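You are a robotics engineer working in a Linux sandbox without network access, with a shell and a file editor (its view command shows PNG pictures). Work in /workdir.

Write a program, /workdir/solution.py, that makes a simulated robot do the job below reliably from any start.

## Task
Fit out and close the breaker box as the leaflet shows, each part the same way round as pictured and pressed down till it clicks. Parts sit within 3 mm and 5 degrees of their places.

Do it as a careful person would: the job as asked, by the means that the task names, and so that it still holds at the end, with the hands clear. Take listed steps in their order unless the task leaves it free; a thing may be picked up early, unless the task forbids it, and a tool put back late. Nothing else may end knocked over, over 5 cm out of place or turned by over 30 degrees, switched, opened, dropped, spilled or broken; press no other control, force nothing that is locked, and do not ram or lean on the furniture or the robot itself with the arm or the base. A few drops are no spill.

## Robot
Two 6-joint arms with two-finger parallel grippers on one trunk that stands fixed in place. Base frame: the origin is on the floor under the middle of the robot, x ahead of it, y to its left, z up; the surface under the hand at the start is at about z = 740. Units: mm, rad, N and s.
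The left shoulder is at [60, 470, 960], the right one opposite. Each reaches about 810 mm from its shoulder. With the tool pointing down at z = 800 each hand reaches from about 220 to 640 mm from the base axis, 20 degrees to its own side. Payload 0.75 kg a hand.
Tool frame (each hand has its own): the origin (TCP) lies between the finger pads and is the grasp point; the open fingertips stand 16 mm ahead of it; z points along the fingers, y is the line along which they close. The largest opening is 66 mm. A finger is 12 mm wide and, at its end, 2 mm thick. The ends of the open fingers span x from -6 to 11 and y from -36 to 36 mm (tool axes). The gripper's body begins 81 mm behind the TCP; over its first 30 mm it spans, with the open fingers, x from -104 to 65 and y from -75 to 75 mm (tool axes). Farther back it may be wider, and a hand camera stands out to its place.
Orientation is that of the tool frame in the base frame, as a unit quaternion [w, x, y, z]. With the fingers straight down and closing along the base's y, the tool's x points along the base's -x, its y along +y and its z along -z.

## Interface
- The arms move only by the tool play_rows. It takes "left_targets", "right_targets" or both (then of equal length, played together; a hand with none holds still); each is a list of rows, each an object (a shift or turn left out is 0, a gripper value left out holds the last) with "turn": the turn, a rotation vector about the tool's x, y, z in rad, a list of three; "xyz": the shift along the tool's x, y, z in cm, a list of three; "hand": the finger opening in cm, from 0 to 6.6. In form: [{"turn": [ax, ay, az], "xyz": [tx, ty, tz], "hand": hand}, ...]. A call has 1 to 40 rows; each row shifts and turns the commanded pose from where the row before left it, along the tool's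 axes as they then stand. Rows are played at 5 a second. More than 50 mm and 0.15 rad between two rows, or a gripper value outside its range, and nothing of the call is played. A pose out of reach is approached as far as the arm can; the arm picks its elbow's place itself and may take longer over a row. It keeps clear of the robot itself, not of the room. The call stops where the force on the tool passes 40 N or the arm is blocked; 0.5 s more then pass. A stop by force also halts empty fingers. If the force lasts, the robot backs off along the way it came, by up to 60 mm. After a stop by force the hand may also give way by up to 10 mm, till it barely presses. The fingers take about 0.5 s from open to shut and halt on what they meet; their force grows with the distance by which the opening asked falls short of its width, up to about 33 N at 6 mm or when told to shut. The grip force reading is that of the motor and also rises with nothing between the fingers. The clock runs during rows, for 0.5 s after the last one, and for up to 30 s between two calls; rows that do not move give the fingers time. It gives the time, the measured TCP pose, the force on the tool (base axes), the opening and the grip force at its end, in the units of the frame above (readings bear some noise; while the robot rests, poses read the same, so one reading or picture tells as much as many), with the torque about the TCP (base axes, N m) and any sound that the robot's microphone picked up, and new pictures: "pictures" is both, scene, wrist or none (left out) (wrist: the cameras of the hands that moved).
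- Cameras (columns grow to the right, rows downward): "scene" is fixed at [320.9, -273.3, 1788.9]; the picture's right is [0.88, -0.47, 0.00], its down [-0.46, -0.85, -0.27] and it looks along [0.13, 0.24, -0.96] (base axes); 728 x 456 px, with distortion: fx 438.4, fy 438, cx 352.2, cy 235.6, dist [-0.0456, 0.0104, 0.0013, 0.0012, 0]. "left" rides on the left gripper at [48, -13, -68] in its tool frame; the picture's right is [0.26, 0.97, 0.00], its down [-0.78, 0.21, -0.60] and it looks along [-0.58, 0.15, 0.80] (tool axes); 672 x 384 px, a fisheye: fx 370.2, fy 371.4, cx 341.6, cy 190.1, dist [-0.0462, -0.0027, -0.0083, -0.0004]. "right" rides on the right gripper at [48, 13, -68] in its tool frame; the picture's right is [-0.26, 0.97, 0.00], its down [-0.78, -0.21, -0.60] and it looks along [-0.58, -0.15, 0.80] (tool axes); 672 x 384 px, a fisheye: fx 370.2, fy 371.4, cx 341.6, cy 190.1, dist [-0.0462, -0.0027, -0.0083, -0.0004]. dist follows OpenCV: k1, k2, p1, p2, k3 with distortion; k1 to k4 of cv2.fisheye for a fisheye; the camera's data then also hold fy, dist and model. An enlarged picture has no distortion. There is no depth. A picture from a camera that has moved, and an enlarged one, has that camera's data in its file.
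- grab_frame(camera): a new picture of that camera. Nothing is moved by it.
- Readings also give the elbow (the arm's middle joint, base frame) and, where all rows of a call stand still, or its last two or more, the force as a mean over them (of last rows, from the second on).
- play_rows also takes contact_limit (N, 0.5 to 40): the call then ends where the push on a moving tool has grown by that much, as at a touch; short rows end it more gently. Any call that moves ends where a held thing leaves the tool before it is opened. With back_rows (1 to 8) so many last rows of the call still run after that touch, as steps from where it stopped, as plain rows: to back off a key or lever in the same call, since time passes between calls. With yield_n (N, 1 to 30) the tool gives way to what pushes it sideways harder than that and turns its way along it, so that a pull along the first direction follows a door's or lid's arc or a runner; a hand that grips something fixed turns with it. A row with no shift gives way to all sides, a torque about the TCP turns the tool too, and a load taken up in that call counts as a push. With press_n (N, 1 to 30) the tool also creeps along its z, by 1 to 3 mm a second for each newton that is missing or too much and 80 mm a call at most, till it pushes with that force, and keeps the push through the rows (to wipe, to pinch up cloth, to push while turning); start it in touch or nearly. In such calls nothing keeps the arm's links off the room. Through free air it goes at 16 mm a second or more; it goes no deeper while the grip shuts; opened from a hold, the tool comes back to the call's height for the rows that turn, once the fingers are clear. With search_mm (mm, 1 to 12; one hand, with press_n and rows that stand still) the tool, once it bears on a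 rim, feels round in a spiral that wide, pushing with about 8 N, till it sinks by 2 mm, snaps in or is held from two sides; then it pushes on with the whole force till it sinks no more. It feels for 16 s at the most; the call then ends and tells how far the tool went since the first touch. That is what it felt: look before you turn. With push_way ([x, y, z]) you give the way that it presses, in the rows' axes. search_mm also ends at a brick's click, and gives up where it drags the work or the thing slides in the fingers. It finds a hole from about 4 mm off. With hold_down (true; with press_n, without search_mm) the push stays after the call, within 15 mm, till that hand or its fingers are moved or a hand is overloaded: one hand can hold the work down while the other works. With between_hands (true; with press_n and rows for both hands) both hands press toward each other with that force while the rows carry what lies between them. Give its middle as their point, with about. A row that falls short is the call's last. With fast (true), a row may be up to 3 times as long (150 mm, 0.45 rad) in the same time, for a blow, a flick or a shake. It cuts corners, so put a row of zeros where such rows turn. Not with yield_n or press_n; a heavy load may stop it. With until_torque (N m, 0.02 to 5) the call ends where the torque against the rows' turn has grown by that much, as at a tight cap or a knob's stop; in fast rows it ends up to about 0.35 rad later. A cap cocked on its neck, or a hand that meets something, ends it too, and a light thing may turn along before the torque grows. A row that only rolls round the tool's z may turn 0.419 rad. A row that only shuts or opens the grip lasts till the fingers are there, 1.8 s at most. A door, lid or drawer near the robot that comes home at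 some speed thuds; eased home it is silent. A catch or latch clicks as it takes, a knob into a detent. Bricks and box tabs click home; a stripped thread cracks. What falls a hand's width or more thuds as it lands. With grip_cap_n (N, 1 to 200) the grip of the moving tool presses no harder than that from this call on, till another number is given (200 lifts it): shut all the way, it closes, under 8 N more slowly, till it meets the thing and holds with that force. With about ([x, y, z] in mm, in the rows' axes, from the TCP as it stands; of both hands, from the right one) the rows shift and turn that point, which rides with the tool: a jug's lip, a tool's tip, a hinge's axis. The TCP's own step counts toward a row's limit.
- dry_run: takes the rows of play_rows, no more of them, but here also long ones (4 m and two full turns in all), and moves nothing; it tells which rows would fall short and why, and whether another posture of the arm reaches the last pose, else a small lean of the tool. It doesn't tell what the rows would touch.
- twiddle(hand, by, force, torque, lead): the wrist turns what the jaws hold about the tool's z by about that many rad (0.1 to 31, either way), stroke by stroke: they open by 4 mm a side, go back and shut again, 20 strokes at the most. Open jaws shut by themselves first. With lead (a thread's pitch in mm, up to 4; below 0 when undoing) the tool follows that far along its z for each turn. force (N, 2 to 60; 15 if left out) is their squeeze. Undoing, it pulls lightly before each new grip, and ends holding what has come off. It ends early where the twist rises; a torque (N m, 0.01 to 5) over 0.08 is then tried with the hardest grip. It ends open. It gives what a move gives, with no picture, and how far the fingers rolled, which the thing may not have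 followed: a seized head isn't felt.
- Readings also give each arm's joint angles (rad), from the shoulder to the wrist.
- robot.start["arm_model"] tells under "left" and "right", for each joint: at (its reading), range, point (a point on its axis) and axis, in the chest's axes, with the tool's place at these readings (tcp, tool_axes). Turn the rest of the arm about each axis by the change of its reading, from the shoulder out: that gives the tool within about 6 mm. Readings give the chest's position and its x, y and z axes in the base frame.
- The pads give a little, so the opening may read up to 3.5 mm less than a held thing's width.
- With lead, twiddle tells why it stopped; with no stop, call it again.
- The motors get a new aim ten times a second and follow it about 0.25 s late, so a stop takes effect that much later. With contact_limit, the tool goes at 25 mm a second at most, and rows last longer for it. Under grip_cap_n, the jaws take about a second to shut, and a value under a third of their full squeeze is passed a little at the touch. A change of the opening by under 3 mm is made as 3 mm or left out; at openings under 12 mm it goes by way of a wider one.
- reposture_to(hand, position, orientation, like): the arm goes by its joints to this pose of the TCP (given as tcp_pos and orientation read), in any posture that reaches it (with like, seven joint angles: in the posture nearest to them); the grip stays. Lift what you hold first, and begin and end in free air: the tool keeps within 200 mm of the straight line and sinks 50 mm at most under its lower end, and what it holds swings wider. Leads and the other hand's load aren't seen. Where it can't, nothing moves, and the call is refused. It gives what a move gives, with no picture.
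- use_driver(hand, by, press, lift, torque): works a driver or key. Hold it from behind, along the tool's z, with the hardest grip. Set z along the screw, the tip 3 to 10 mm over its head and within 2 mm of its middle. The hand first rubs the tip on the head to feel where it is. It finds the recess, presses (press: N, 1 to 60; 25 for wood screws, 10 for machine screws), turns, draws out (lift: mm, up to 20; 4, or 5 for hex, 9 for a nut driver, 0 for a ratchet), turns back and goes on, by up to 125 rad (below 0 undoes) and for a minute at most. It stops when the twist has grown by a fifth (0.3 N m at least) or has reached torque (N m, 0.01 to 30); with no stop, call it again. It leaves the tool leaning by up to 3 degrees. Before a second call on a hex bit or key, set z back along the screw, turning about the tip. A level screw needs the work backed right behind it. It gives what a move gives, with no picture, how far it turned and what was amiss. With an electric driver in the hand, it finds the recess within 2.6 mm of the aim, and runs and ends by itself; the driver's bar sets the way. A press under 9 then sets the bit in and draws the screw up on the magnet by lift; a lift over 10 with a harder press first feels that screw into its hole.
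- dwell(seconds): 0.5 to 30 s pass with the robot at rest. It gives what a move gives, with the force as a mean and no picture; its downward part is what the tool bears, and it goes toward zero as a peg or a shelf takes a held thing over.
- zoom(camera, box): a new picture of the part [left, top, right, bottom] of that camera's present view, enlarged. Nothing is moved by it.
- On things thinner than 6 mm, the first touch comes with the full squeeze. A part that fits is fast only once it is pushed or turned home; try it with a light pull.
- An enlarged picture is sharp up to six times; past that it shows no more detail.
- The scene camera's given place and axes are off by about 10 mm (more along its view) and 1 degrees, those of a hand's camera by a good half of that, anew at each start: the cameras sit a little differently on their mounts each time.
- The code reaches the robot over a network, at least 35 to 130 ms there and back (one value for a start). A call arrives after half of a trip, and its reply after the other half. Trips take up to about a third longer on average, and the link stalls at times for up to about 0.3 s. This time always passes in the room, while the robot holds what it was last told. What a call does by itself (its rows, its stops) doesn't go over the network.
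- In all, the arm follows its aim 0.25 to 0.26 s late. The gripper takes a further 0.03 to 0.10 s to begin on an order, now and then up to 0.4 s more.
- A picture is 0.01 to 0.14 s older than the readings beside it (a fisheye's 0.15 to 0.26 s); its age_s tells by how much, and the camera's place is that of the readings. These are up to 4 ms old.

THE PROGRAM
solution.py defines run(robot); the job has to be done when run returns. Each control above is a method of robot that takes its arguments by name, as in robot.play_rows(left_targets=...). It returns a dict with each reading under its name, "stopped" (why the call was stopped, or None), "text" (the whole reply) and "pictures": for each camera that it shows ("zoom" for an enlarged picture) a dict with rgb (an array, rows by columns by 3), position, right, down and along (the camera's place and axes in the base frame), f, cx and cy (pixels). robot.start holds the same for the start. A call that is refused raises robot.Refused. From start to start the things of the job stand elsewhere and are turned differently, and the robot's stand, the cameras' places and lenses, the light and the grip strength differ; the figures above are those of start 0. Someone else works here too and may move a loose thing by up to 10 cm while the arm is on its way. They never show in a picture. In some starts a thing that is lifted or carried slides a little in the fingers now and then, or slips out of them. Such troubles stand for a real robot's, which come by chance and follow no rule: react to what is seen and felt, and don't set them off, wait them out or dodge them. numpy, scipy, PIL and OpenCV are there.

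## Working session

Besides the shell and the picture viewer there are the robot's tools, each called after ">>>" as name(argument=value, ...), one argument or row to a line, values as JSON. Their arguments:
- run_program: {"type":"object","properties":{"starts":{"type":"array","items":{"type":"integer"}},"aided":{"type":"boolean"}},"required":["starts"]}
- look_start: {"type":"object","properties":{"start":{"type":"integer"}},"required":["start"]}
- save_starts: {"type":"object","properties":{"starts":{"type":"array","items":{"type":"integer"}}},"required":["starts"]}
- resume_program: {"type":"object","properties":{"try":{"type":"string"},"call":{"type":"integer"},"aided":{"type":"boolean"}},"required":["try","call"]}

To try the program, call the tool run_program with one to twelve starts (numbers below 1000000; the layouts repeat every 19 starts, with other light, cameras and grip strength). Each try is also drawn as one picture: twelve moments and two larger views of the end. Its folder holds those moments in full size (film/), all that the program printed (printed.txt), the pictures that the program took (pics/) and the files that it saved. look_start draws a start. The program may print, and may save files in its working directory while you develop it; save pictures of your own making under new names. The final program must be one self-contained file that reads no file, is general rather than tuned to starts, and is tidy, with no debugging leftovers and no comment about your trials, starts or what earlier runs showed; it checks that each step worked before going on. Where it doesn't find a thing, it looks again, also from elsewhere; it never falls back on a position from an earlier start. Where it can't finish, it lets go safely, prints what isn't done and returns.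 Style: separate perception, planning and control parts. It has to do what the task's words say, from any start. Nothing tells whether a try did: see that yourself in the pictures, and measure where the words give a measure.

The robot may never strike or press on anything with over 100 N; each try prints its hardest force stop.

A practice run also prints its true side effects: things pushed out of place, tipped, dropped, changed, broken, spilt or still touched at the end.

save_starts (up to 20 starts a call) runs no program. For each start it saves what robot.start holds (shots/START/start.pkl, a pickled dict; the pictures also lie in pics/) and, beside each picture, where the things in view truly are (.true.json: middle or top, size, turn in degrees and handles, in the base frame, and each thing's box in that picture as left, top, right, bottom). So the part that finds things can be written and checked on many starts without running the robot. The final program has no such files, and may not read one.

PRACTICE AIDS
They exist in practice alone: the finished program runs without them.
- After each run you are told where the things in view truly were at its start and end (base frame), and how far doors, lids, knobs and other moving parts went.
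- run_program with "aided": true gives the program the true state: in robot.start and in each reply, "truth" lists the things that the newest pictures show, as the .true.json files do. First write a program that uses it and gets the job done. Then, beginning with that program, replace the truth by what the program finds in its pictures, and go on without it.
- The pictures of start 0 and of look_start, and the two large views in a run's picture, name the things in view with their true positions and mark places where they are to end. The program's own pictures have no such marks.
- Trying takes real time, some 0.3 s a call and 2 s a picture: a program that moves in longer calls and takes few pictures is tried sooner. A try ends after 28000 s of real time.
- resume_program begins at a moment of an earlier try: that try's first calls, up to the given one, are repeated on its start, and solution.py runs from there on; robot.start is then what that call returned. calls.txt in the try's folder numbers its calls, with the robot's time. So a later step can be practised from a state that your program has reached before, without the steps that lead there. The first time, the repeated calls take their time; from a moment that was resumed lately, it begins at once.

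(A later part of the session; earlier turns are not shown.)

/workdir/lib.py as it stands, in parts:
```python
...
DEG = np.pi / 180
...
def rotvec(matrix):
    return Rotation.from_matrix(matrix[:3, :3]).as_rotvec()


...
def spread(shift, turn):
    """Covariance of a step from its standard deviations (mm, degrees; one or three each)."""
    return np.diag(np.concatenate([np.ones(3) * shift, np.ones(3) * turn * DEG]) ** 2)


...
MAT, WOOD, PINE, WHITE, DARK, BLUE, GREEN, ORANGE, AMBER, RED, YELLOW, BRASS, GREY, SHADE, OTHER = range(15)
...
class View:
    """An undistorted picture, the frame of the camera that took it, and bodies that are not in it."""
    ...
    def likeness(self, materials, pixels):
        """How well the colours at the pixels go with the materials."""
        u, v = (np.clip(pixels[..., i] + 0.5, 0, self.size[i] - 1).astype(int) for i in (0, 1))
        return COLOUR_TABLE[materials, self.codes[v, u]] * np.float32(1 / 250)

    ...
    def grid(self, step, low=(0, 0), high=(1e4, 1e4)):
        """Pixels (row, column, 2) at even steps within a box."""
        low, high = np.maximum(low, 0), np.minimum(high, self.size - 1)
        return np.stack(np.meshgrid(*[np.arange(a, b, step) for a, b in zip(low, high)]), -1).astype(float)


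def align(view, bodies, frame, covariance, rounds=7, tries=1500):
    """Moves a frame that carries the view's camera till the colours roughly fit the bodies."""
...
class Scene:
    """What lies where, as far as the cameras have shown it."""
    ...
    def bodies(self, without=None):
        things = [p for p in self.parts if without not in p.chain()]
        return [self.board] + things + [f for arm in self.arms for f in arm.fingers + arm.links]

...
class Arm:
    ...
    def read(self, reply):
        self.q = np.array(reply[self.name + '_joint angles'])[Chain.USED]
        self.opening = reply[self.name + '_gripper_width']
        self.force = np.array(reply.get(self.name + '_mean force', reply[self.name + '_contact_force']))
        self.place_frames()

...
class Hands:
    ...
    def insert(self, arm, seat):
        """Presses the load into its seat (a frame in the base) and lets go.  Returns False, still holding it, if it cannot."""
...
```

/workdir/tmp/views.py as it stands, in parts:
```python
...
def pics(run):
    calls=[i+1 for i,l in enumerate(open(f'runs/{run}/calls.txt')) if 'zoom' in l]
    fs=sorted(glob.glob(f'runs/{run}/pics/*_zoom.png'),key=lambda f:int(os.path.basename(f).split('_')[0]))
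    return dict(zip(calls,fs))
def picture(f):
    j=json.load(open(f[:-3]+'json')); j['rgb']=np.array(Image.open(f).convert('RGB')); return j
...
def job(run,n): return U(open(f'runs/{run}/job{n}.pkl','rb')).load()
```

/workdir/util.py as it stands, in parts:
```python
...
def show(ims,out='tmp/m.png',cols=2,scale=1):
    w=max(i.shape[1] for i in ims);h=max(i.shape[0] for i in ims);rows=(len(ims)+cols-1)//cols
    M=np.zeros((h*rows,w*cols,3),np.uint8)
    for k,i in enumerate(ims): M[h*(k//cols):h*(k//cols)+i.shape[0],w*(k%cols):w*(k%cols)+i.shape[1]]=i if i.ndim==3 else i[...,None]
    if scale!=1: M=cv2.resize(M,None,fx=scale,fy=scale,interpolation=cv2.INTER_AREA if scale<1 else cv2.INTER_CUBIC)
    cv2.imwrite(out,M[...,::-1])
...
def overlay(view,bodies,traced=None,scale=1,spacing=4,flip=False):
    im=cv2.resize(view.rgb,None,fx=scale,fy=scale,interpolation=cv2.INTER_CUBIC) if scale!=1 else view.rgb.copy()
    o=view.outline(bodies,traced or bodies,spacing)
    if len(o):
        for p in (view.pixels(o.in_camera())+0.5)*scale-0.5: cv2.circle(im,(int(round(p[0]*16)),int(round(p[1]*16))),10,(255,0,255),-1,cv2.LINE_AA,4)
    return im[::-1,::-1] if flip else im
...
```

```bash
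cd /workdir; grep -c FLIPPED runs/052*/log.txt; grep -nE "=====|SETBACK|HOOK|board\?|base\?|dragged|!!|gripped|put |lying" runs/052_start217/log.txt | cut -c1-170 | sed -n 18,130p
```

```text
runs/052_start212/log.txt:8
runs/052_start213/log.txt:8
runs/052_start214/log.txt:8
runs/052_start215/log.txt:9
runs/052_start216/log.txt:0
runs/052_start217/log.txt:2
runs/052_start218/log.txt:0
runs/052_start219/log.txt:0
runs/052_start220/log.txt:0
runs/052_start221/log.txt:0
148:200   base? 0.43 0.41 [ 1.9 -1.4  0. ] <base [58. -0. 19.] t0> v200
152:202 put False [-126.   153.    17.8] [ 0.  0. -1.]
166:219   lying <cable e [-125.  153.    9.] t179/180 err [ 1.  24.1 -0. ]> v219 left 34.00 9.32
171:224 gripped 34.00 33.10 [ 1.   0.3 -1. ]
177:227 put False [-112.5 -168.     6.9] [-1.  0.  0.]
192:247   lying <cable e [-111. -181.    7.] t91/90 err [ 1.7 20.9 -0.2]> v247 right 34.00 3.99
197:256 gripped 34.00 33.10 [2.  0.5 1.3]
203:259 put False [-72.  -60.   -0.2] [0. 0. 1.]
218:280   lying <cable e [-76. -52.   9.] t1/0 err [-1.1 28.9 -0.4] dy1> v280 left 14.00 -0.64
222:286 gripped 14.00 12.70 [ 0.1 -1.4  1.5]
228:289 put True [-20.1  61.3   6.6] [-0.  0.  1.]
246:   !! 309 ['heard: snap'] None
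248:312 ===== t=469 real=518 cpu=30 mem=275 cable entry
257:327   board? 0.04 0.40 [ -9.7 -16.6  -0. ] -0.88
258:328   base? 0.25 0.40 [ -8.2 -17.4   0.5] <base [ 48. -17.  20.] t0> v328
279:337   base? 0.43 0.40 [0.1 0.  0. ] <base [ 48. -17.  20.] t0> v337
286:348 gripped 3.00 2.70 [ 1.8 -1.1  1.1]
293:358   dragged <base [56. -1. 19.] t0> v358
294:359   base? 0.44 0.41 [0.5 0.5 0. ] <base [56. -0. 19.] t0> v359
299:367   lying <cable e [-189.  -88.   -0.] t87/90 err [-11.5  10.2   0.7]> v367 right 34.00 6.89
304:374 gripped 34.00 33.10 [ 1.  -1.2 -0.1]
310:377 put False [-100.5 -108.    -0.2] [0. 0. 1.]
325:399   lying <cable e [ -99. -107.    9.] t1/0 err [-11.2   8.9  -0.3] dy-1> v399 left 14.00 1.77
330:404 gripped 14.00 12.70 [ 0.3 -0.5 -0. ]
336:407 put True [-20.6 -60.9   6.3] [-0.  0.  1.]
352:   !! 425 ['heard: snap'] None
354:428 ===== t=641 real=681 cpu=37 mem=275 neutral bar
359:430   base? 0.47 0.43 [ 0.4 -0.1 -0.1] <base [56. -0. 19.] t0> v430
364:438   lying <neutral [ -60. -199.   15.] t2/0 err [-12.2  13.6   0.5] dy-1> v438 right 52.00 2.28
368:443   lying <neutral [ -60. -204.   15.] t1/0 err [-11.6   8.6   0.1] dy-1> v443 right 52.00 2.56
372:448 gripped 52.00 50.70 [ 0.7  0.1 -0.3]
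378:451 put False [-75. -75.   0.] [0. 0. 1.]
393:470   lying <neutral [-76. -74.  15.] t1/0 err [-10.7   8.6   0.2] dy-1> v470 left 12.00 -1.06
398:475 gripped 12.00 10.80 [-0.1  0.8 -1. ]
404:478 put True [ 16.5 169.5   0. ] [0. 0. 1.]
419:495   lying <busbar [-111.   18.   15.] t3/0 err [-9.1 26.9 -0.4] dy-1> v495 left 18.00 1.05
423:499 SETBACK the fingers were held up 
425:513   board? 0.44 0.44 [-0.1 -0.1 -0. ] -0.02
426:514   base? 0.44 0.41 [ 0.2 -0.  -0.1] <base [56. -1. 19.] t0> v514
439:518   base? 0.43 0.41 [ 0.2  0.  -0.1] <base [56. -1. 19.] t0> v518
444:523   lying <busbar [-111.    1.   14.] t2/0 err [-9.1  9.6 -1. ] dy-1> v523 right 18.00 1.10
450:530 gripped 18.00 16.70 [-0.5 -0.2 -1. ]
457:533 put True [ -98.5 -245.7    6.4] [-1.  0.  0.]
477:560 gripped 3.00 2.70 [-0.5 -1.7 -0.3]
484:571   dragged <base [-52.   0.  24.] t3/3 err [-10.1   8.2   0.3] dy-1> v571
485:572   base? 0.46 0.43 [ 0.8  0.1 -0. ] <base [-51.   0.  24.] t3/3 err [-9.2  8.3  0.2] dy-0> v572
489:577   lying <neutral [ 16. 171.  15.] t1/0 err [-6.8  7.2  0.1] dy-1> v577 left 52.00 -0.04
495:582 gripped 52.00 50.70 [-1.   0.5  0.6]
501:585 put True [ 4.7 48.6  5.1] [-0.1 -0.   1. ]
514:   !! 600 ['heard: snap'] None
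516:603 ===== t=928 real=946 cpu=51 mem=275 earth bar
517:HOOK board
528:618   board? 0.11 0.45 [-5.2  4.1 -0. ] -0.53
529:619   base? 0.46 0.43 [-0.6 -0.1 -0. ] <base [-52.   0.  24.] t3> v619
537:621   base? 0.46 0.43 [-0.6 -0.2 -0. ] <base [-52.   0.  24.] t3> v621
541:626   lying <earth b [ -60. -294.   15.] t1/0 err [-13.   13.9   0.1] dy-2> v626 right 52.00 5.61
545:631   lying <earth b [ -61. -299.   15.] t1/0 err [-13.6   8.5   0.2] dy-1> v631 right 52.00 7.39
549:637   lying <earth b [ -61. -299.   15.] t1/0 err [-13.9   8.8   0.1] dy-1> v637 right 52.00 5.88
554:643 gripped 52.00 50.70 [-0.  -0.4  0.1]
560:646 put True [  6.5 -47.    5.1] [-0.1  0.   1. ]
575:   !! 661 ['heard: snap'] None
577:664 ===== t=1015 real=1017 cpu=54 mem=275 main switch
581:666   base? 0.42 0.39 [-0.8 -1.7 -0. ] <base [-53.  -1.  24.] t3/3 err [-9.6  8.6 -0.7] dy-1> v666
587:673 SETBACK the main switch is not where it was 
589:686   board? 0.47 0.47 [-0. -0.  0.] -0.03
590:687   base? 0.44 0.40 [ 0.1  0.2 -0. ] <base [-53.  -1.  24.] t3> v687
598:690   base? 0.43 0.40 [ 0.5  0.2 -0. ] <base [-52.  -1.  24.] t3> v690
604:701 SETBACK the main switch had to be pushed free 
606:715   board? 0.47 0.47 [ 0. -0. -0.] -0.02
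607:716   base? 0.44 0.40 [ 0.1  0.2 -0. ] <base [-53.  -1.  24.] t3> v716
620:731   board? 0.47 0.47 [ 0. -0. -0.] -0.02
621:732   base? 0.44 0.40 [ 0.3  0.1 -0.1] <base [-52.  -1.  24.] t3> v732
697:813   base? 0.44 0.32 [ 0.7 -0.5 -0. ] <base [-53.  -1.  24.] t3/3 err [-9.6  8.7 -0.7] dy-1> v813
702:821   lying <main sw [-65. 221.  36.] t0/90 err [-225.3  -74.9   17.8]> v821 left 45.00 -0.83
707:826 gripped 45.00 44.30 [-0.4  0.1  0.8]
713:829 put True [-54.6  80.2  10.5] [-0.1  0.   1. ]
733:852   base? 0.43 0.41 [5.1 1.  0. ] <base [-48.  -0.  24.] t3/3 err [-5.   9.  -0.5] dy-1> v852
752:877   base? 0.43 0.42 [ 5.1  1.  -0. ] <base [-48.   1.  25.] t3/3 err [-4.9  8.8 -0.3] dy-0> v877
792:924 SETBACK the main switch does not click 
794:938   board? 0.51 0.51 [ 0.2 -0.1 -0. ] 0.01
795:939   base? 0.40 0.39 [ 4.1  0.1 -0. ] <base [-49.   1.  25.] t3> v939
803:942   base? 0.40 0.41 [-4.1  0.3 -0.2] <base [-53.   0.  25.] t3> v942
808:947   lying <main sw [-52.  81.  46.] t4/90 err [-212.3 -214.7   28.4]> v947 left 35.80 -0.98
813:953 gripped 35.80 16.70 [-0.2  0.6 -1.6]
814:954 SETBACK the fingers did not take hold as planned 
816:968   board? 0.50 0.51 [ 0.2 -0.1 -0. ] 0.01
817:969   base? 0.46 0.38 [ 0.1  0.1 -0. ] <base [-53.   0.  25.] t3> v969
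825:972   base? 0.46 0.43 [ 0.2  0.1 -0. ] <base [-53.   0.  25.] t3> v972
829:977   lying <main sw [-53.  72.  46.] t3/90 err [-213.1 -223.8   28.3]> v977 left 35.80 -0.60
834:985 gripped 35.80 16.70 [0.2 0.8 0.8]
835:986 SETBACK the fingers did not take hold as planned 
837:1000   board? 0.51 0.51 [ 0.2 -0.1 -0. ] 0.01
838:1001   base? 0.46 0.39 [ 0.1  0.1 -0. ] <base [-53.   0.  25.] t3> v1001
846:1004   base? 0.45 0.42 [ 0.1  0.1 -0. ] <base [-53.   0.  25.] t3> v1004
850:1009   lying <main sw [-52.  63.  46.] t3/90 err [-212.5 -232.9   28.2]> v1009 left 45.00 -0.13
855:1017 gripped 45.00 44.30 [-1.2  0.8 -1.9]
861:1020 put True [-54.2  81.4  12. ] [-0.1  0.   1. ]
903:1078 SETBACK the main switch does not click 
905:1092   board? 0.49 0.50 [ 0.2 -0.3 -0. ] 0.02
906:1093   base? 0.45 0.34 [ 0.1  0.2 -0. ] <base [-55.   2.  24.] t3> v1093
914:1096   base? 0.45 0.42 [ 0.2  0.2 -0. ] <base [-55.   2.  24.] t3> v1096
919:1101   lying <main sw [-53.  83.  46.] t4/90 err [-213.  -213.3   27.7]> v1101 left 35.80 -1.00
924:1107 gripped 35.80 16.70 [-0.5  0.1 -1.3]
925:1108 SETBACK the fingers did not take hold as planned 
927:1122   board? 0.49 0.51 [ 0.2 -0.3 -0. ] 0.01
928:1123   base? 0.45 0.42 [ 0.2  0.2 -0. ] <base [-55.   1.  24.] t3> v1123
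937:1126   base? 0.44 0.42 [ 0.3  0.2 -0. ] <base [-55.   2.  24.] t3> v1126
941:1131   lying <main sw [-54.  74.  46.] t3/90 err [-213.6 -222.    27.9]> v1131 left 35.80 -0.61
945:1137 gripped 35.80 16.90 [-0.6  0.5 -2.6]
946:1138 SETBACK the fingers did not take hold as planned 
948:1152   board? 0.49 0.51 [ 0.2 -0.3 -0. ] 0.02
949:1153   base? 0.45 0.42 [ 0.1  0.3 -0. ] <base [-55.   2.  24.] t3> v1153
958:1156   base? 0.45 0.42 [ 0.1  0.3 -0. ] <base [-55.   2.  24.] t3> v1156
```

```bash
cd /workdir && sed -n 92,150p runs/052_start217/log.txt | cut -c1-150; sed -n 577,712p runs/052_start217/log.txt | grep -v "  fit" | cut -c1-330
```

```text
142   lower 0.00 [ 0.1  0.6 -1.2] [-5.2  5.8  4.8]
142 at grasp [ 0.1  0.6 -1.2] [-5.2  5.8  4.8]
143 gripped 34.00 32.90 [ 0.1  0.4 -1.1]
144   lifted 30 [ 0.1 -1.  31.3]
146 glance left 0.03 104 [ 0.1  0.  -0. ] base [56.6  1.5  0.2] [0.  0.3 0.2]
146   held 0.27 0.50 | 0.22 5.17
146   carrying <cable e [-136. -142.   37.] t89/90 err [ 1.2 24.  -0.7]> v146
146   shift in hand [ 3.2  0.1 -4.1 -0.4 -2.   0.1]
146 put False [-126.   153.    -0.2] [0. 0. 1.]
148 travel left [ 0.4 -1.5 -0.7] reach 495.52
150 glance left 0.09 410 [-0.8  0.6 -0.9] base [56.2  1.6  0.2] [0.  0.2 0.2]
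150   held 0.49 0.49 | 0.28 0.46
150   carrying <cable e [-126.  152.   20.] t1/178 err [ 1.4 23.6  1.3]> v150
150 lined up [ 0.5 -1.3 -0.5]
151   lower 8.87 [-0.5 -1.6  9.8] [-2.2  1.2  1.7]
152   lower 6.28 [-0.  -1.1  6.9] [-2.6  3.1  3.5]
153   lower 3.68 [-0.6 -0.5  3.6] [-2.   3.3  4.1]
154   lower 1.09 [-0.7 -0.5  1.5] [-2.2  2.3  5.7]
155   lower -1.50 [-0.6 -0.8  1.2] [-4.2  2.8  9.3]
161 travel left [-0.7 -0.  -1.6] reach 522.79
163 glance left 0.11 202 [-0.1 -0.2 -0.3] base [56.9  1.7  0.3] [0.  0.3 0. ]
163   fit [0.9] [1.] [1.] [0.9] 0.51
163   lying <cable e [-128.  153.    9.] t1/180 err [ 0.6 25.2  0.2]> v163 left 14.00 -0.91
166   lower 4.59 [-0.5 -0.8  5.4] [-1.4  0.5  4.2]
167   lower 2.29 [-0.8 -0.6  2.4] [-2.6  3.1  4.1]
168   lower 0.00 [-1.  -0.4 -0.6] [-3.5  2.4  3.5]
168 at grasp [-1.  -0.4 -0.6] [-3.5  2.4  3.5]
169 gripped 14.00 12.70 [-1.5 -1.1 -0.6]
170   lifted 30 [ 0.4 -0.3 31. ]
172 glance left 0.09 196 [-0.7  0.5 -0.8] base [56.9  1.5  0.3] [0.  0.3 0. ]
172   held 0.50 0.13 0.52 0.23 | 0.87 13.40 1.29 7.76
172   carrying <cable e [-128.  151.   41.] t1/180 err [ 1.  23.7 -0.1]> v172
172   shift in hand [ 0.8  0.2  0.1 -0.1  0.1  0.2]
172 put True [-20.1  61.3   6.6] [ 0. -0.  1.]
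174 travel left [ 0.6 -0.  -0.7] reach 546.38
178 glance left 0.35 638 [ 0.3  0.9 -2. ] base [55.7  1.4  0.3] [0.  0.2 0.2]
178   held 0.37 0.19 0.36 0.25 | 0.73 5.92 0.89 8.62
178   carrying <cable e [-19.  62.  35.] t1/180 err [ 0.6 25.1 -2.5]> v178
179 lined up [-0.2 -0.3  0.4]
180   lower 19.66 [ 0.3 -0.2 19.9] [-1.6  2.3  3. ]
181   lower 16.95 [ 0.1  0.  17.6] [-6.4  4.8  4.4]
182   lower 14.25 [ 1.1 -0.6 17.8] [-2.1  2.1  6.9]
183   lower 11.54 [ 0.9 -0.9 17.9] [-11.8   7.6   9.8]
184   wiggle 0 [-2.3  1.4 14.4] [12.  -7.7 -3.1] 12.70
185   lower 11.68 [ 0.1 -0.2 12.6] [0.5 0.8 3.1]
186   lower 8.94 [ 1.3 -1.  11.2] [1.5 0.1 3.7]
187   lower 6.21 [0.  0.1 6.1] [-8.2  5.3  2.9]
188   lower 3.47 [ 0.5 -0.2  4. ] [-2.4  2.1  4.1]
189   lower 0.74 [0.2 0.1 1.2] [-3.2  3.2  3.6]
190   lower -2.00 [ 0.4 -0.6  0.4] [-5.7  3.3  6.4]
191   press 10.00 [ 1.7 -0.2  0.9] [-3.9  2.  12.8] 12.70
192   press 14.00 [ 1.1 -0.4  0.7] [ 1.7 -1.6 15.9] 12.70
193   press 18.00 [ 1.  -0.5  0.7] [ 0.3 -0.2 18.2] 12.70
194   press 22.00 [ 0.9 -0.4  0.4] [ 7.  -4.1 21.6] 12.70
195   press 26.00 [ 0.8 -0.2  0.4] [-1.3  0.1 25. ] 12.70
196   press 30.00 [ 0.8 -0.2  0.4] [13.3 -8.5 28.6] 12.70
200   base? 0.43 0.41 [ 1.9 -1.4  0. ] <base [58. -0. 19.] t0> v200
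202 glance left 0.38 641 [ 0.  -0.8  0.9] base [56.2  0.8  0.2] [0.  0.  0.2]
202   held 0.34 0.19 0.38 0.22 | 0.53 9.42 1.58 9.62
664 ===== t=1015 real=1017 cpu=54 mem=275 main switch
665     stray? main switch 353 0.33
665     stray? safety switch 349 0.28
665     stray? green breaker 159 0.36
666   base? 0.42 0.39 [-0.8 -1.7 -0. ] <base [-53.  -1.  24.] t3/3 err [-9.6  8.6 -0.7] dy-1> v666
669 travel right [0.1 0.1 1.3] reach 372.44
671 travel left [-2.1 -1.2 -3.7] reach 561.53
673 glance left 0.53 187 [0.6 0.  2.1] base [-53.7  -1.4   5.4] [0.  3.2 0.4]
673   absent <main sw [146. 310.  18.] t90/90 err [-5.1 30.1 -0.2]> v673
673 SETBACK the main switch is not where it was 
678 travel left [-0.9 -0.3  1.5] reach 375.67
686   board? 0.47 0.47 [-0. -0.  0.] -0.03
687   base? 0.44 0.40 [ 0.1  0.2 -0. ] <base [-53.  -1.  24.] t3> v687
687     stray? safety switch 1462 0.32
687     stray? green breaker 611 0.42
687     stray? blanking plate 266 0.22
688 survey v688 <cover [  70. -255.   30.] t1/0 err [-13.   33.5  -0.1] dy-1> <safety  [169. 224.  16.] t98/99 err [-7.2 29.5  0. ]> <orange  [-66. 326.  35.] t1/0 err [-5.6 53.9  0.3] dy-9> <green b [-65. 355.  35.] t1/0 err [-3.9 32.7  0.3] dy-1> <black b [-65. 277.  37.] t6/0 err [-6.2 55.4  1.6] dy-0> <black b [-65. 383.  35
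689     stray? safety switch 345 0.28
689     stray? green breaker 159 0.36
690   base? 0.43 0.40 [ 0.5  0.2 -0. ] <base [-52.  -1.  24.] t3> v690
690   nudge? 47.03 41.03 [105.4 249.8   8.7] [ 0. 47.  0.] [ 0.7  0.4 -0.6]
693 travel left [ 0.3 -0.4  0.4] reach 516.35
695 glance left 0.51 299 [-0.3  0.3  0.4] base [-53.7  -1.4   5.4] [0.  3.2 0.4]
697   lower 2.78 [ 1.  -0.9  3.7] [-1.4 -0.1  3.5]
698   lower 0.00 [-0.4 -0.1 -2.2] [-8.   4.2  4. ]
701 SETBACK the main switch had to be pushed free 
707 travel left [-0.8 -1.1 -0.3] reach 375.76
715   board? 0.47 0.47 [ 0. -0. -0.] -0.02
716   base? 0.44 0.40 [ 0.1  0.2 -0. ] <base [-53.  -1.  24.] t3> v716
716     stray? safety switch 1462 0.39
716     stray? green breaker 611 0.43
716     stray? blanking plate 266 0.22
722 survey v722 <cover [  70. -255.   30.] t1/0 err [-13.   33.5  -0.1] dy-1> <safety  [169. 224.  16.] t98/99 err [-7.2 29.5  0. ]> <orange  [-66. 326.  35.] t1/0 err [-5.6 53.9  0.3] dy-9> <green b [-65. 355.  35.] t1/0 err [-3.9 32.7  0.3] dy-1> <black b [-65. 277.  37.] t6/0 err [-6.2 55.4  1.6] dy-0> <black b [-65. 383.  35
723     stray? safety switch 349 0.36
723     stray? green breaker 159 0.35
731   board? 0.47 0.47 [ 0. -0. -0.] -0.02
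732   base? 0.44 0.40 [ 0.3  0.1 -0.1] <base [-52.  -1.  24.] t3> v732
732     stray? safety switch 1462 0.39
732     stray? green breaker 611 0.42
732     stray? blanking plate 266 0.22
740 survey v740 <cover [  70. -255.   30.] t1/0 err [-13.   33.5  -0.1] dy-1> <safety  [169. 224.  16.] t98/99 err [-7.2 29.5  0. ]> <orange  [-66. 326.  35.] t1/0 err [-5.6 53.9  0.3] dy-9> <green b [-65. 355.  35.] t1/0 err [-3.9 32.7  0.3] dy-1> <black b [-65. 277.  37.] t6/0 err [-6.2 55.4  1.6] dy-0> <black b [-65. 383.  35
743 glance left 0.39 458 [-0.2 -0.3  0.6] base [-53.7  -1.5   5.4] [0.  3.2 0.5]
744   FLIPPED main switch [0.01627807503685674, 0.05355102091799586] [0.6512812800550212, 0.33333333333333337]
749   FLIPPED main switch [0.016556149876532072, 0.05355102091799586] [0.6529896155019136, 0.33333333333333337]
753   search v753
756 glance left 0.49 748 [-0.2  0.   0.6] base [-53.5  -1.1   5.4] [0.  3.2 0.4]
759   search v759 <main sw [-65. 239.  35.] t0/90 err [-225.1  -56.7   17.3]> 0.26
762 glance left 0.47 1021 [-0.5  0.  -0.1] base [-53.9  -1.2   5.4] [0.  3.2 0.4]
766   search v766 <main sw [-65. 222.  35.] t0/90 err [-225.4  -74.5   17.4]> 0.28
769 glance left 0.51 1059 [-0.1 -0.1  0.7] base [-54.1  -0.9   5.4] [0.1 3.1 0.5]
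775   search v775
778 glance left 0.46 533 [-0.6  0.1 -0. ] base [-54.1  -1.1   5.4] [0.1 3.1 0.4]
781   search v781 <main sw [-65. 239.  35.] t1/90 err [-225.4  -56.6   17.5]> 0.18
783 travel left [0.1 0.3 1.8] reach 375.93
786 glance right 0.30 125 [ 0.1  0.3 -0.1] base [-53.9  -0.8   5.4] [0.  3.1 0.5]
788   search v788
791 glance right 0.56 357 [-0.1  0.4 -0.1] base [-54.2  -1.    5.4] [0.  3.1 0.3]
793   search v793
796 glance right 0.52 598 [-0.   0.1  0. ] base [-54.2  -1.1   5.4] [0.  3.1 0.3]
798   search v798
801 glance right 0.54 864 [0.  0.2 0.2] base [-54.4  -1.    5.4] [0.  3.1 0.4]
807   search v807
810 glance right 0.55 319 [-0.2 -0.1  0.2] base [-54.3  -0.8   5.4] [0.  3.1 0.4]
812   search v812
813   base? 0.44 0.32 [ 0.7 -0.5 -0. ] <base [-53.  -1.  24.] t3/3 err [-9.6  8.7 -0.7] dy-1> v813
816 travel right [0.6 0.4 1.3] reach 372.49
819 travel left [ 0.7 -0.4 -0.7] reach 446.51
821 glance left 0.47 677 [-0.1  0.3 -0.1] base [-54.2  -1.5   5.5] [0.  3.1 0.2]
821   lying <main sw [-65. 221.  36.] t0/90 err [-225.3  -74.9   17.8]> v821 left 45.00 -0.83
823   lower 4.55 [-0.4  1.   4.1] [-6.6  1.9  3.1]
824   lower 2.27 [-1.4  0.3  0.3] [-6.8  1.7  3.7]
824   lower 0.00 [-1.4  0.3  0.3] [-6.8  1.7  3.7]
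825 at grasp [-0.6  0.1  0.8] [-6.4  1.8  0.9]
826 gripped 45.00 44.30 [-0.4  0.1  0.8]
827   lifted 30 [ 1.2  0.5 29.5]
829 glance left 0.47 529 [0.1 0.  0.2] base [-54.2  -1.6   5.5] [-0.   3.1  0.3]
829   held 0.23 0.15 0.23 0.09 | 0.56 4.80 0.89 10.63
829   carrying <main sw [-64. 222.  65.] t0/90 err [-224.2  -74.2   46.9]> v829
829   shift in hand [-0.2 -0.1 -0.5  0.1  0.1 -0.1]
```

```bash
cd /workdir && sed -n 1,92p runs/052_start217/log.txt | grep -v "  fit" | cut -c1-200; sed -n 248,296p runs/052_start217/log.txt | cut -c1-1400
```

```text
18   board? 0.28 0.28 [ 0.2 -0.1 -0. ] 0.00
19   base? 0.24 0.40 [ 0.6 24.7 -1.5] <base [56. 25. 17.] t1> v19
38 survey v38 <cover [  70. -255.   30.] t1/0 err [-0.  25.5 -0.1] dy0> <main sw [146. 310.  18.] t90/90 err [-0.1 25.1 -0.2]> <safety  [169. 224.  16.] t98/99 err [-0.2 24.5  0. ]> <orange  [-65. 305
42 fingers left 0.41 2 [ 3.  -1.8  3.4]
42 glance left 0.36 1117 [  3.3   7.1 -12.7] base [55.5 24.2 -1.4] [ 0.5 -0.3  0.1]
45 fingers left 0.46 1 [ 2.9 -2.   3.4]
45 glance left 0.40 1078 [-0.7  1.  -1.4] base [55.5 24.4 -1.4] [ 0.5 -0.2  0. ]
48 fingers left 0.34 1 [ 3.6 -1.7  3.3]
48 glance left 0.43 1286 [-0.2  0.  -1. ] base [55.2 24.2 -1.4] [ 0.5 -0.2  0. ]
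51 glance left 0.27 511 [3.7 1.  1.5] base [55.2 24.4 -1.4] [ 0.5 -0.3  0. ]
53 travel left [ 0.8 -0.1  2.6] reach 373.58
57 fingers right 0.43 2 [-1.6  0.1 -3.8]
57 glance right 0.44 763 [  3.5   6.6 -15.7] base [55.6 24.4 -1.4] [ 0.4 -0.3  0. ]
60 fingers right 0.46 1 [-1.8  0.2 -4. ]
60 glance right 0.41 1367 [ 1.5  0.3 -0.4] base [55.8 24.2 -1.4] [ 0.4 -0.3  0.1]
63 fingers right 0.45 1 [-2.2  0.2 -3.7]
63 glance right 0.42 1090 [-0.8  1.2 -1.3] base [55.9 23.9 -1.4] [ 0.4 -0.2  0.1]
66 glance right 0.38 202 [-1.6 -0.8 -1. ] base [55.7 24.1 -1.4] [ 0.4 -0.2 -0. ]
66 station costs [ 0  1 99 99  1 11 14 99 99 99 99  2  2 10  9] [ 0  1  4 99  1  3  6  9 12  9  6  1  1  5  5] [ 0  0  2 99  1  2  3  5  5  3  2  1  1  4  3] [0 0 1 3 0 1 2 2 1 1 1 1 1 2 2] [0 0 1 2 0
66 ===== t=100 real=108 cpu=18 mem=275 cable entry
68   base? 0.43 0.39 [-0.1  0.5 -0.1] <base [56. 24. 17.] t0> v68
71 travel right [-0.7  0.2  0.7] reach 371.04
74 travel left [-1.   1.2 -3. ] reach 531.95
76 glance left 0.42 795 [ 0.4  1.1 -0.1] base [55.5 24.1 -1.4] [ 0.4 -0.2  0.1]
79   lower 5.15 [ 0.8 -1.3  5.4] [-5.4  2.5  3. ]
80   lower 2.58 [-0.1 -0.5  2.1] [-6.8  3.7  3.6]
81   lower 0.00 [-1.5 -0.3 -2.3] [-11.6   5.5   2.8]
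84 at grasp [ 0.7  0.5 -0.5] [-5.9  2.5  1.1]
85 gripped 3.00 2.70 [ 0.2  0.3 -0.4]
   !! 86 ['stopped in row 8 (left hand): the force on the tool passed its limit at 40 N (the readings are from after the stop); the commanded pose is now the measured one'] stopped in row 8 (left hand
86   haul [0. 0. 0.] [-0.3 22.8 -3.6] [ 5.2 -2.5  1.9] 2.70
87   haul [ 0.2 -4.   2.1] [ 8.6 13.6  3.3] [-28.   24.3   4.4] 2.70
88   haul [-3.8 -8.   0.2] [ 6.1 11.4  3.1] [-27.5  26.    5.8] 2.70
89   haul [ -7.5 -12.   -1.7] [ 6.1 11.8  3. ] [-6.7 14.7  4. ] 2.70
90   haul [-11.2 -15.   -3.5] [ 4.8 10.5  2.3] [-16.8  21.3   4.7] 2.70
91   haul [-14.1 -15.   -4.9] [-19.8 -14.8   2.6] [2.3 0.5 0.5] 3.20
92   haul [-10.1 -11.   -6.4] [-22.8 -18.7   3.4] [13.4 -8.2 -7.2] 2.70
93   haul [-6.1 -7.  -8.5] [-18.7 -18.3   1.5] [-12.3   6.    6.4] 2.70
94   haul [-2.1 -3.  -9.4] [-18.  -17.5   1.4] [ 8.4 -8.9  4.1] 2.70
95   haul [  1.9   1.  -10.2] [-5.  -7.5  2.2] [-3.7 -1.1  8.4] 2.70
96   haul [  4.9   5.  -11.6] [-2.4 -6.1  1.6] [ 7.3 -8.3  9.2] 2.70
97   haul [  6.4   8.6 -12.5] [ 4.4 -0.1  0.9] [-9.8  1.7  9.9] 2.90
102 glance left 0.36 840 [-1.1 -0.9 -0.8] base [63.7  1.5  0.1] [-0.2  0.3  0.8]
102   dragged <base [64.  2. 19.] t0> v102
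103   base? 0.40 0.37 [1.7 1.9 0. ] <base [65.  3. 19.] t0> v103
106 travel left [ 0.5 -0.8  0.2] reach 547.70
108 glance left 0.33 975 [ 0.9 -0.2 -0.3] base [64.8  3.6  0.1] [-0.2  0.2  1.1]
113   lower 2.07 [-0.8  0.   2.1] [-3.7  3.4  4.2]
114   lower 0.00 [ 1.1 -0.6  1.9] [ 4.4 -1.5  0.5]
115 at grasp [-0.  -0.1 -0.5] [-7.7  4.5  1. ]
116 gripped 3.00 2.70 [ 0.2 -0.2  0.1]
117   haul [0. 0. 0.] [ 8.9  7.9 -1.5] [ 22.5 -10.9 -11.7] 2.70
118   haul [-4.  -4.   0.9] [8.6 9.  1. ] [ 4.1  1.1 -6.6] 2.70
119   haul [-8.  -8.   0.3] [-12.3  -9.5   1.9] [14.8 -7.2 -6.9] 2.70
120   haul [-4.  -4.  -0.8] [-10.9 -10.7   1.4] [-10.5   5.3   3.9] 2.70
121   haul [ 0.   0.  -1.6] [-6.3 -4.7  0.1] [ 2.1 -2.1 -3.6] 2.70
122   haul [ 3.8  2.8 -1.7] [ 3.2  0.3 -0.4] [-14.1   6.4   5.4] 2.70
123   haul [ 1.9  2.7 -1.4] [4.4 1.9 2. ] [15.7 -9.  -5.9] 2.70
124   haul [-0.7  1.5 -2.6] [1.9 2.5 2.1] [-3.9  2.7  8.6] 2.70
125   haul [-1.9 -0.  -3.9] [2.2 1.8 2.6] [-2.8  3.7  8.7] 2.70
126   haul [-3.2 -1.1 -5.4] [2.1 1.6 2.4] [3.1 0.7 9.7] 2.70
127   haul [-4.4 -2.1 -6.9] [2.4 2.3 1.6] [-8.6  5.5 11.2] 2.70
128   haul [-5.8 -3.5 -7.8] [1.1 2.1 2.6] [14.  -5.6  9.3] 2.70
133 glance left 0.36 880 [-1.  -0.4 -1. ] base [54.7  1.   0.2] [-0.   0.4  0.3]
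133   dragged <base [55.  1. 19.] t0> v133
134   base? 0.44 0.41 [1.9 0.6 0. ] <base [57.  2. 19.] t0> v134
136 travel left [-0.1 -0.1 -1.3] reach 518.47
138 glance left 0.01 126 [-0.1 -0.1 -0. ] base [56.6  1.5  0.2] [0.  0.3 0.2]
138   lying <cable e [-136. -136.    7.] t90/90 err [-0.  29.1  0.2]> v138 left 34.00 3.97
141   lower 2.50 [0.  0.3 2.2] [-4.8  6.2  4.4]
142   lower 0.00 [ 0.1  0.6 -1.2] [-5.2  5.8  4.8]
312 ===== t=469 real=518 cpu=30 mem=275 cable entry
313     stray? cover 1758 0.26
313     stray? green breaker 114 0.34
313     stray? black breaker 175 0.22
313     stray? busbar 73 0.75
313     stray? neutral bar 48 0.24
313     stray? earth bar 46 0.37
313     stray? blanking plate 58 0.44
319 travel left [-1.5 -0.6  3.7] reach 375.04
327   board? 0.04 0.40 [ -9.7 -16.6  -0. ] -0.88
328   base? 0.25 0.40 [ -8.2 -17.4   0.5] <base [ 48. -17.  20.] t0> v328
328     stray? main switch 1396 0.35
328     stray? safety switch 1469 0.31
328     stray? orange breaker 549 0.53
328     stray? green breaker 593 0.44
328     stray? green breaker 446 0.73
328     stray? black breaker 506 0.62
328     stray? black breaker 647 0.63
328     stray? busbar 320 0.21
328     stray? cable entry 160 0.84
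328     stray? blanking plate 289 0.98
328     stray? blanking plate 257 0.74
329   fit [1.] [0.] [0.8] [0.8] 0.21
330   fit [1.] [0.1] [0.5] [0.5] 0.05
331   fit [0.9] [0.4] [0.8] [0.9] 0.33
332   fit [0.9] [0.9] [0.9] [0.7] 0.31
333   fit [1.] [0.8] [0.8] [1.] 0.33
334   fit [1.] [1.] [1.] [1.] 0.66
335   fit [1.] [0.6] [0.6] [1.] 0.44
336   fit [1.] [0.9] [0.9] [0.9] 0.48
336 survey v336 <cover [  70. -255.   30.] t1/0 err [-13.   33.5  -0.1] dy-1> <main sw [146. 310.  18.] t90/90 err [-5.1 30.1 -0.2]> <safety  [169. 224.  16.] t98/99 err [-7.2 29.5  0. ]> <orange  [-66. 326.  35.] t1/0 err [-5.6 53.9  0.3] dy-9> <green b [-65. 355.  35.] t1/0 err [-3.9 32.7  0.3] dy-1> <black b [-65. 277.  37.] t6/0 err [-6.2 55.4  1.6] dy-0> <black b [-65. 383.  35.] t2/0 err [-3.1 10.7  0.4] dy-5> <busbar [-110.   25.   15.] t4/0 err [-8.5 33.6 -0.4] dy-1> <neutral [ -60. -180.   15.] t0/0 err [-12.   33.2   0.1] dy-1> <earth b [ -60. -274.   15.] t0/0 err [-12.9  33.8   0.5] dy-1> <cable e [-189.  -88.   -1.] t90/90 err [-10.9  10.    0.1]> <blankin [-123. -323.    6.] t0/0 err [-14.2  11.1  -0.1] dy-2> <blankin [-156. -417.    4.] t33/90 err [-16.1  13.5   3.4]> <green b [-65. 180.  35.] t1/0 err [-7.2  8.3  0.3] dy-1>
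337   base? 0.43 0.40 [0.1 0.  0. ] <base [ 48. -17.  20.] t0> v337
340 travel left [-0.7  0.2 -0.6] reach 546.77
342 glance left 0.42 856 [ 1.2 -0.2  0.6] base [ 47.3 -16.9   0.8] [ 0.1 -0.3 -0.7]
344   lower 4.55 [-0.4  0.6  4.4] [-8.3  5.5  5.4]
345   lower 2.27 [ 1.5 -0.8  3.2] [ 3.4 -2.1  2.7]
346   lower 0.00 [-1.3  0.3 -2.3] [-11.2   7.2   3.4]
347 at grasp [ 1.3  0.  -0.1] [ 8.3 -4.7 -6.8]
348 gripped 3.00 2.70 [ 1.8 -1.1  1.1]
349   haul [0. 0. 0.] [-1.7 -2.1  0.7] [-1.5  0.  -3.2] 2.70
350   haul [ 1.   1.2 -0.4] [-1.7 -1.8  0.5] [10.8 -7.4 -1.2] 2.70
351   haul [ 2.   2.3 -0.7] [-0.5  0.4 -2.5] [12.9 -8.2 -2.2] 2.70
352   haul [2.3 2.1 0.8] [ 0.7  0.4 -1.6] [-1.2 -0.8 -2.3] 2.70
353   haul [2.3 2.1 0.8] [0.9 0.4 0.3] [ 3.9 -2.  -0.2] 2.70
358 glance left 0.52 895 [0.4 0.  1.6] base [55.8 -0.8 -0.3] [0.  0.4 0. ]
358   dragged <base [56. -1. 19.] t0> v358
359   base? 0.44 0.41 [0.5 0.5 0. ] <base [56. -0. 19.] t0> v359
362 travel left [ 0.4 -0.3  2.4] reach 375.00
365 travel right [-1.  -0.  -0.5] reach 424.74
```

View /workdir/runs/052_start217/film.png

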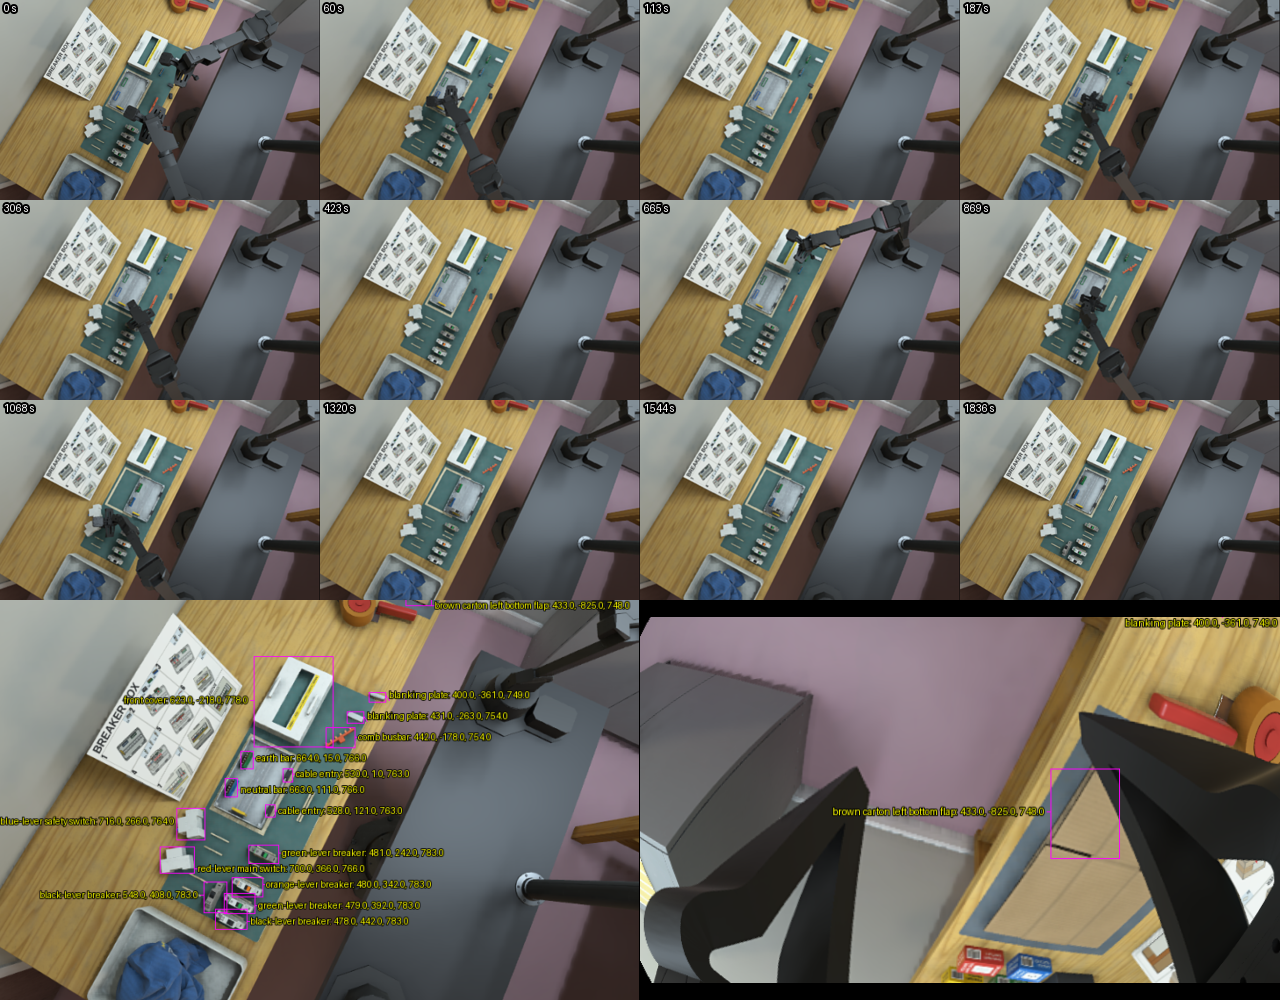

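```bash
cd /workdir && cat fake.py | head -40; ls runs/052_start217/pics | head -20 | tr '\n' ' '; cat > tmp/fb.py <<'EOF'
import sys; sys.path.insert(0,'/workdir')
exec(open('tmp/views.py').read())
from fake import overlay
from util import show
lib.trace=lambda *a:None
run='052_start217'; P=pics(run)
j=job(run,66); lens=j.scene.lens
class R:
    start={'pictures':{'scene':lens}}; n=6
    def zoom(s,**k): s.n+=1; return {'pictures':{'zoom':picture(P[s.n])}}
sc=Scene(R()); origin,bodies=sc.camera.parent,sc.bodies(); ims=[]
view=View(picture(P[7]),sc.camera); print(sc.camera.tint)
ims.append(overlay(view,bodies,spacing=3))
for cov,r in((spread((60,60,15),(1,1,2)),7),(spread(15,1),4)):
    align(view,bodies,origin,cov,r); print(origin.local[:3,3],rotvec(origin.local)/DEG); ims.append(overlay(view,bodies,spacing=3))
g=view.grid(1)
ims.append(np.uint8(255*np.dstack([view.likeness(m,g) for m in(WOOD,MAT,WHITE)])))
show(ims,'tmp/m.png',2)
EOF
python3 - < tmp/fb.py
```

```text
# offline robot that serves zooms from saved tiles
from lib import *
from util import *
class Fake:
    def __init__(s,run):
        S=load(f'runs/{run}/survey.pkl'); s.S=S; s.n=0; s.b=board_of(int(run.split('start')[1])); s.truth=S[0]['truth']
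        s.start=dict(S[0].get('start',{})); s.start['pictures']=dict(s.start.get('pictures',{}),scene=S[0])
        s.tiles=sorted([t for t in S[1:] if t['label'] not in('left','right')],key=lambda t:t['f'])
    def zoom(s,camera,box):
        s.n+=1; g=s.S[0]; K=np.array([[g['f'],0,g['cx']],[0,g['fy'],g['cy']],[0,0,1]]); D=np.array(g['dist']); C=camera_pose(g)
        l,t,r,b=box; p=cv2.undistortPoints(np.array([[(l+r)/2,(t+b)/2],[l,t],[r,t],[l,b],[r,b]],float)[:,None],K,D)[:,0]; p=np.c_[p,np.ones(5)]
        R=np.eye(3); q=abs(p-p[0]).max(0); f=min(364/q[0],226/q[1]); cx,cy=363.5-f*p[0,0],226-f*p[0,1]
        U,V=np.meshgrid(np.arange(728.),np.arange(453.)); rays=np.stack([(U-cx)/f,(V-cy)/f,U*0+1],-1)@R.T
        px=cv2.projectPoints(rays[::8,::8].reshape(-1,3),0*X,0*X,K,D)[0].reshape(57,91,2); px=cv2.remap(px.astype(np.float32),np.float32(U/8),np.float32(V/8),1,borderMode=cv2.BORDER_REPLICATE)
        im=cv2.remap(g['rgb'],px,None,1); W=rays@C[:3,:3].T
        for t in s.tiles:
            c=W[::16,::16]@camera_pose(t)[:3,:3]
            if not((abs(c[...,0]/c[...,2]*t['f']+t['cx']-364)<420)&(abs(c[...,1]/c[...,2]*t['f']+t['cy']-226)<280)).any(): continue
            c=W@camera_pose(t)[:3,:3]; u=np.float32(t['f']*c[...,0]/c[...,2]+t['cx']); v=np.float32(t['f']*c[...,1]/c[...,2]+t['cy']); ok=(u>0)&(v>0)&(u<727)&(v<452)
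            src=t['rgb'] if t['f']<1.3*f else cv2.GaussianBlur(t['rgb'],(0,0),0.45*t['f']/f); im[ok]=cv2.remap(src,u,v,1)[ok]
        A=C[:3,:3]@R
        return {'pictures':{'zoom':dict(rgb=im,f=f,cx=cx,cy=cy,position=g['position'],right=A[:,0],down=A[:,1],along=A[:,2])}}
000_left.json 000_left.png 000_right.json 000_right.png 000_scene.json 000_scene.png 009_zoom.json 009_zoom.png 010_zoom.json 010_zoom.png 011_zoom.json 011_zoom.png 012_zoom.json 012_zoom.png 013_zoom.json 013_zoom.png 014_zoom.json 014_zoom.png 016_zoom.json 016_zoom.png [-0.04  0.05 -0.11]
[-25.36 -84.46  16.34] [ 0.64 -0.09  1.47]
[-24.2  -57.77  11.5 ] [ 0.62 -0.07  0.58]
```

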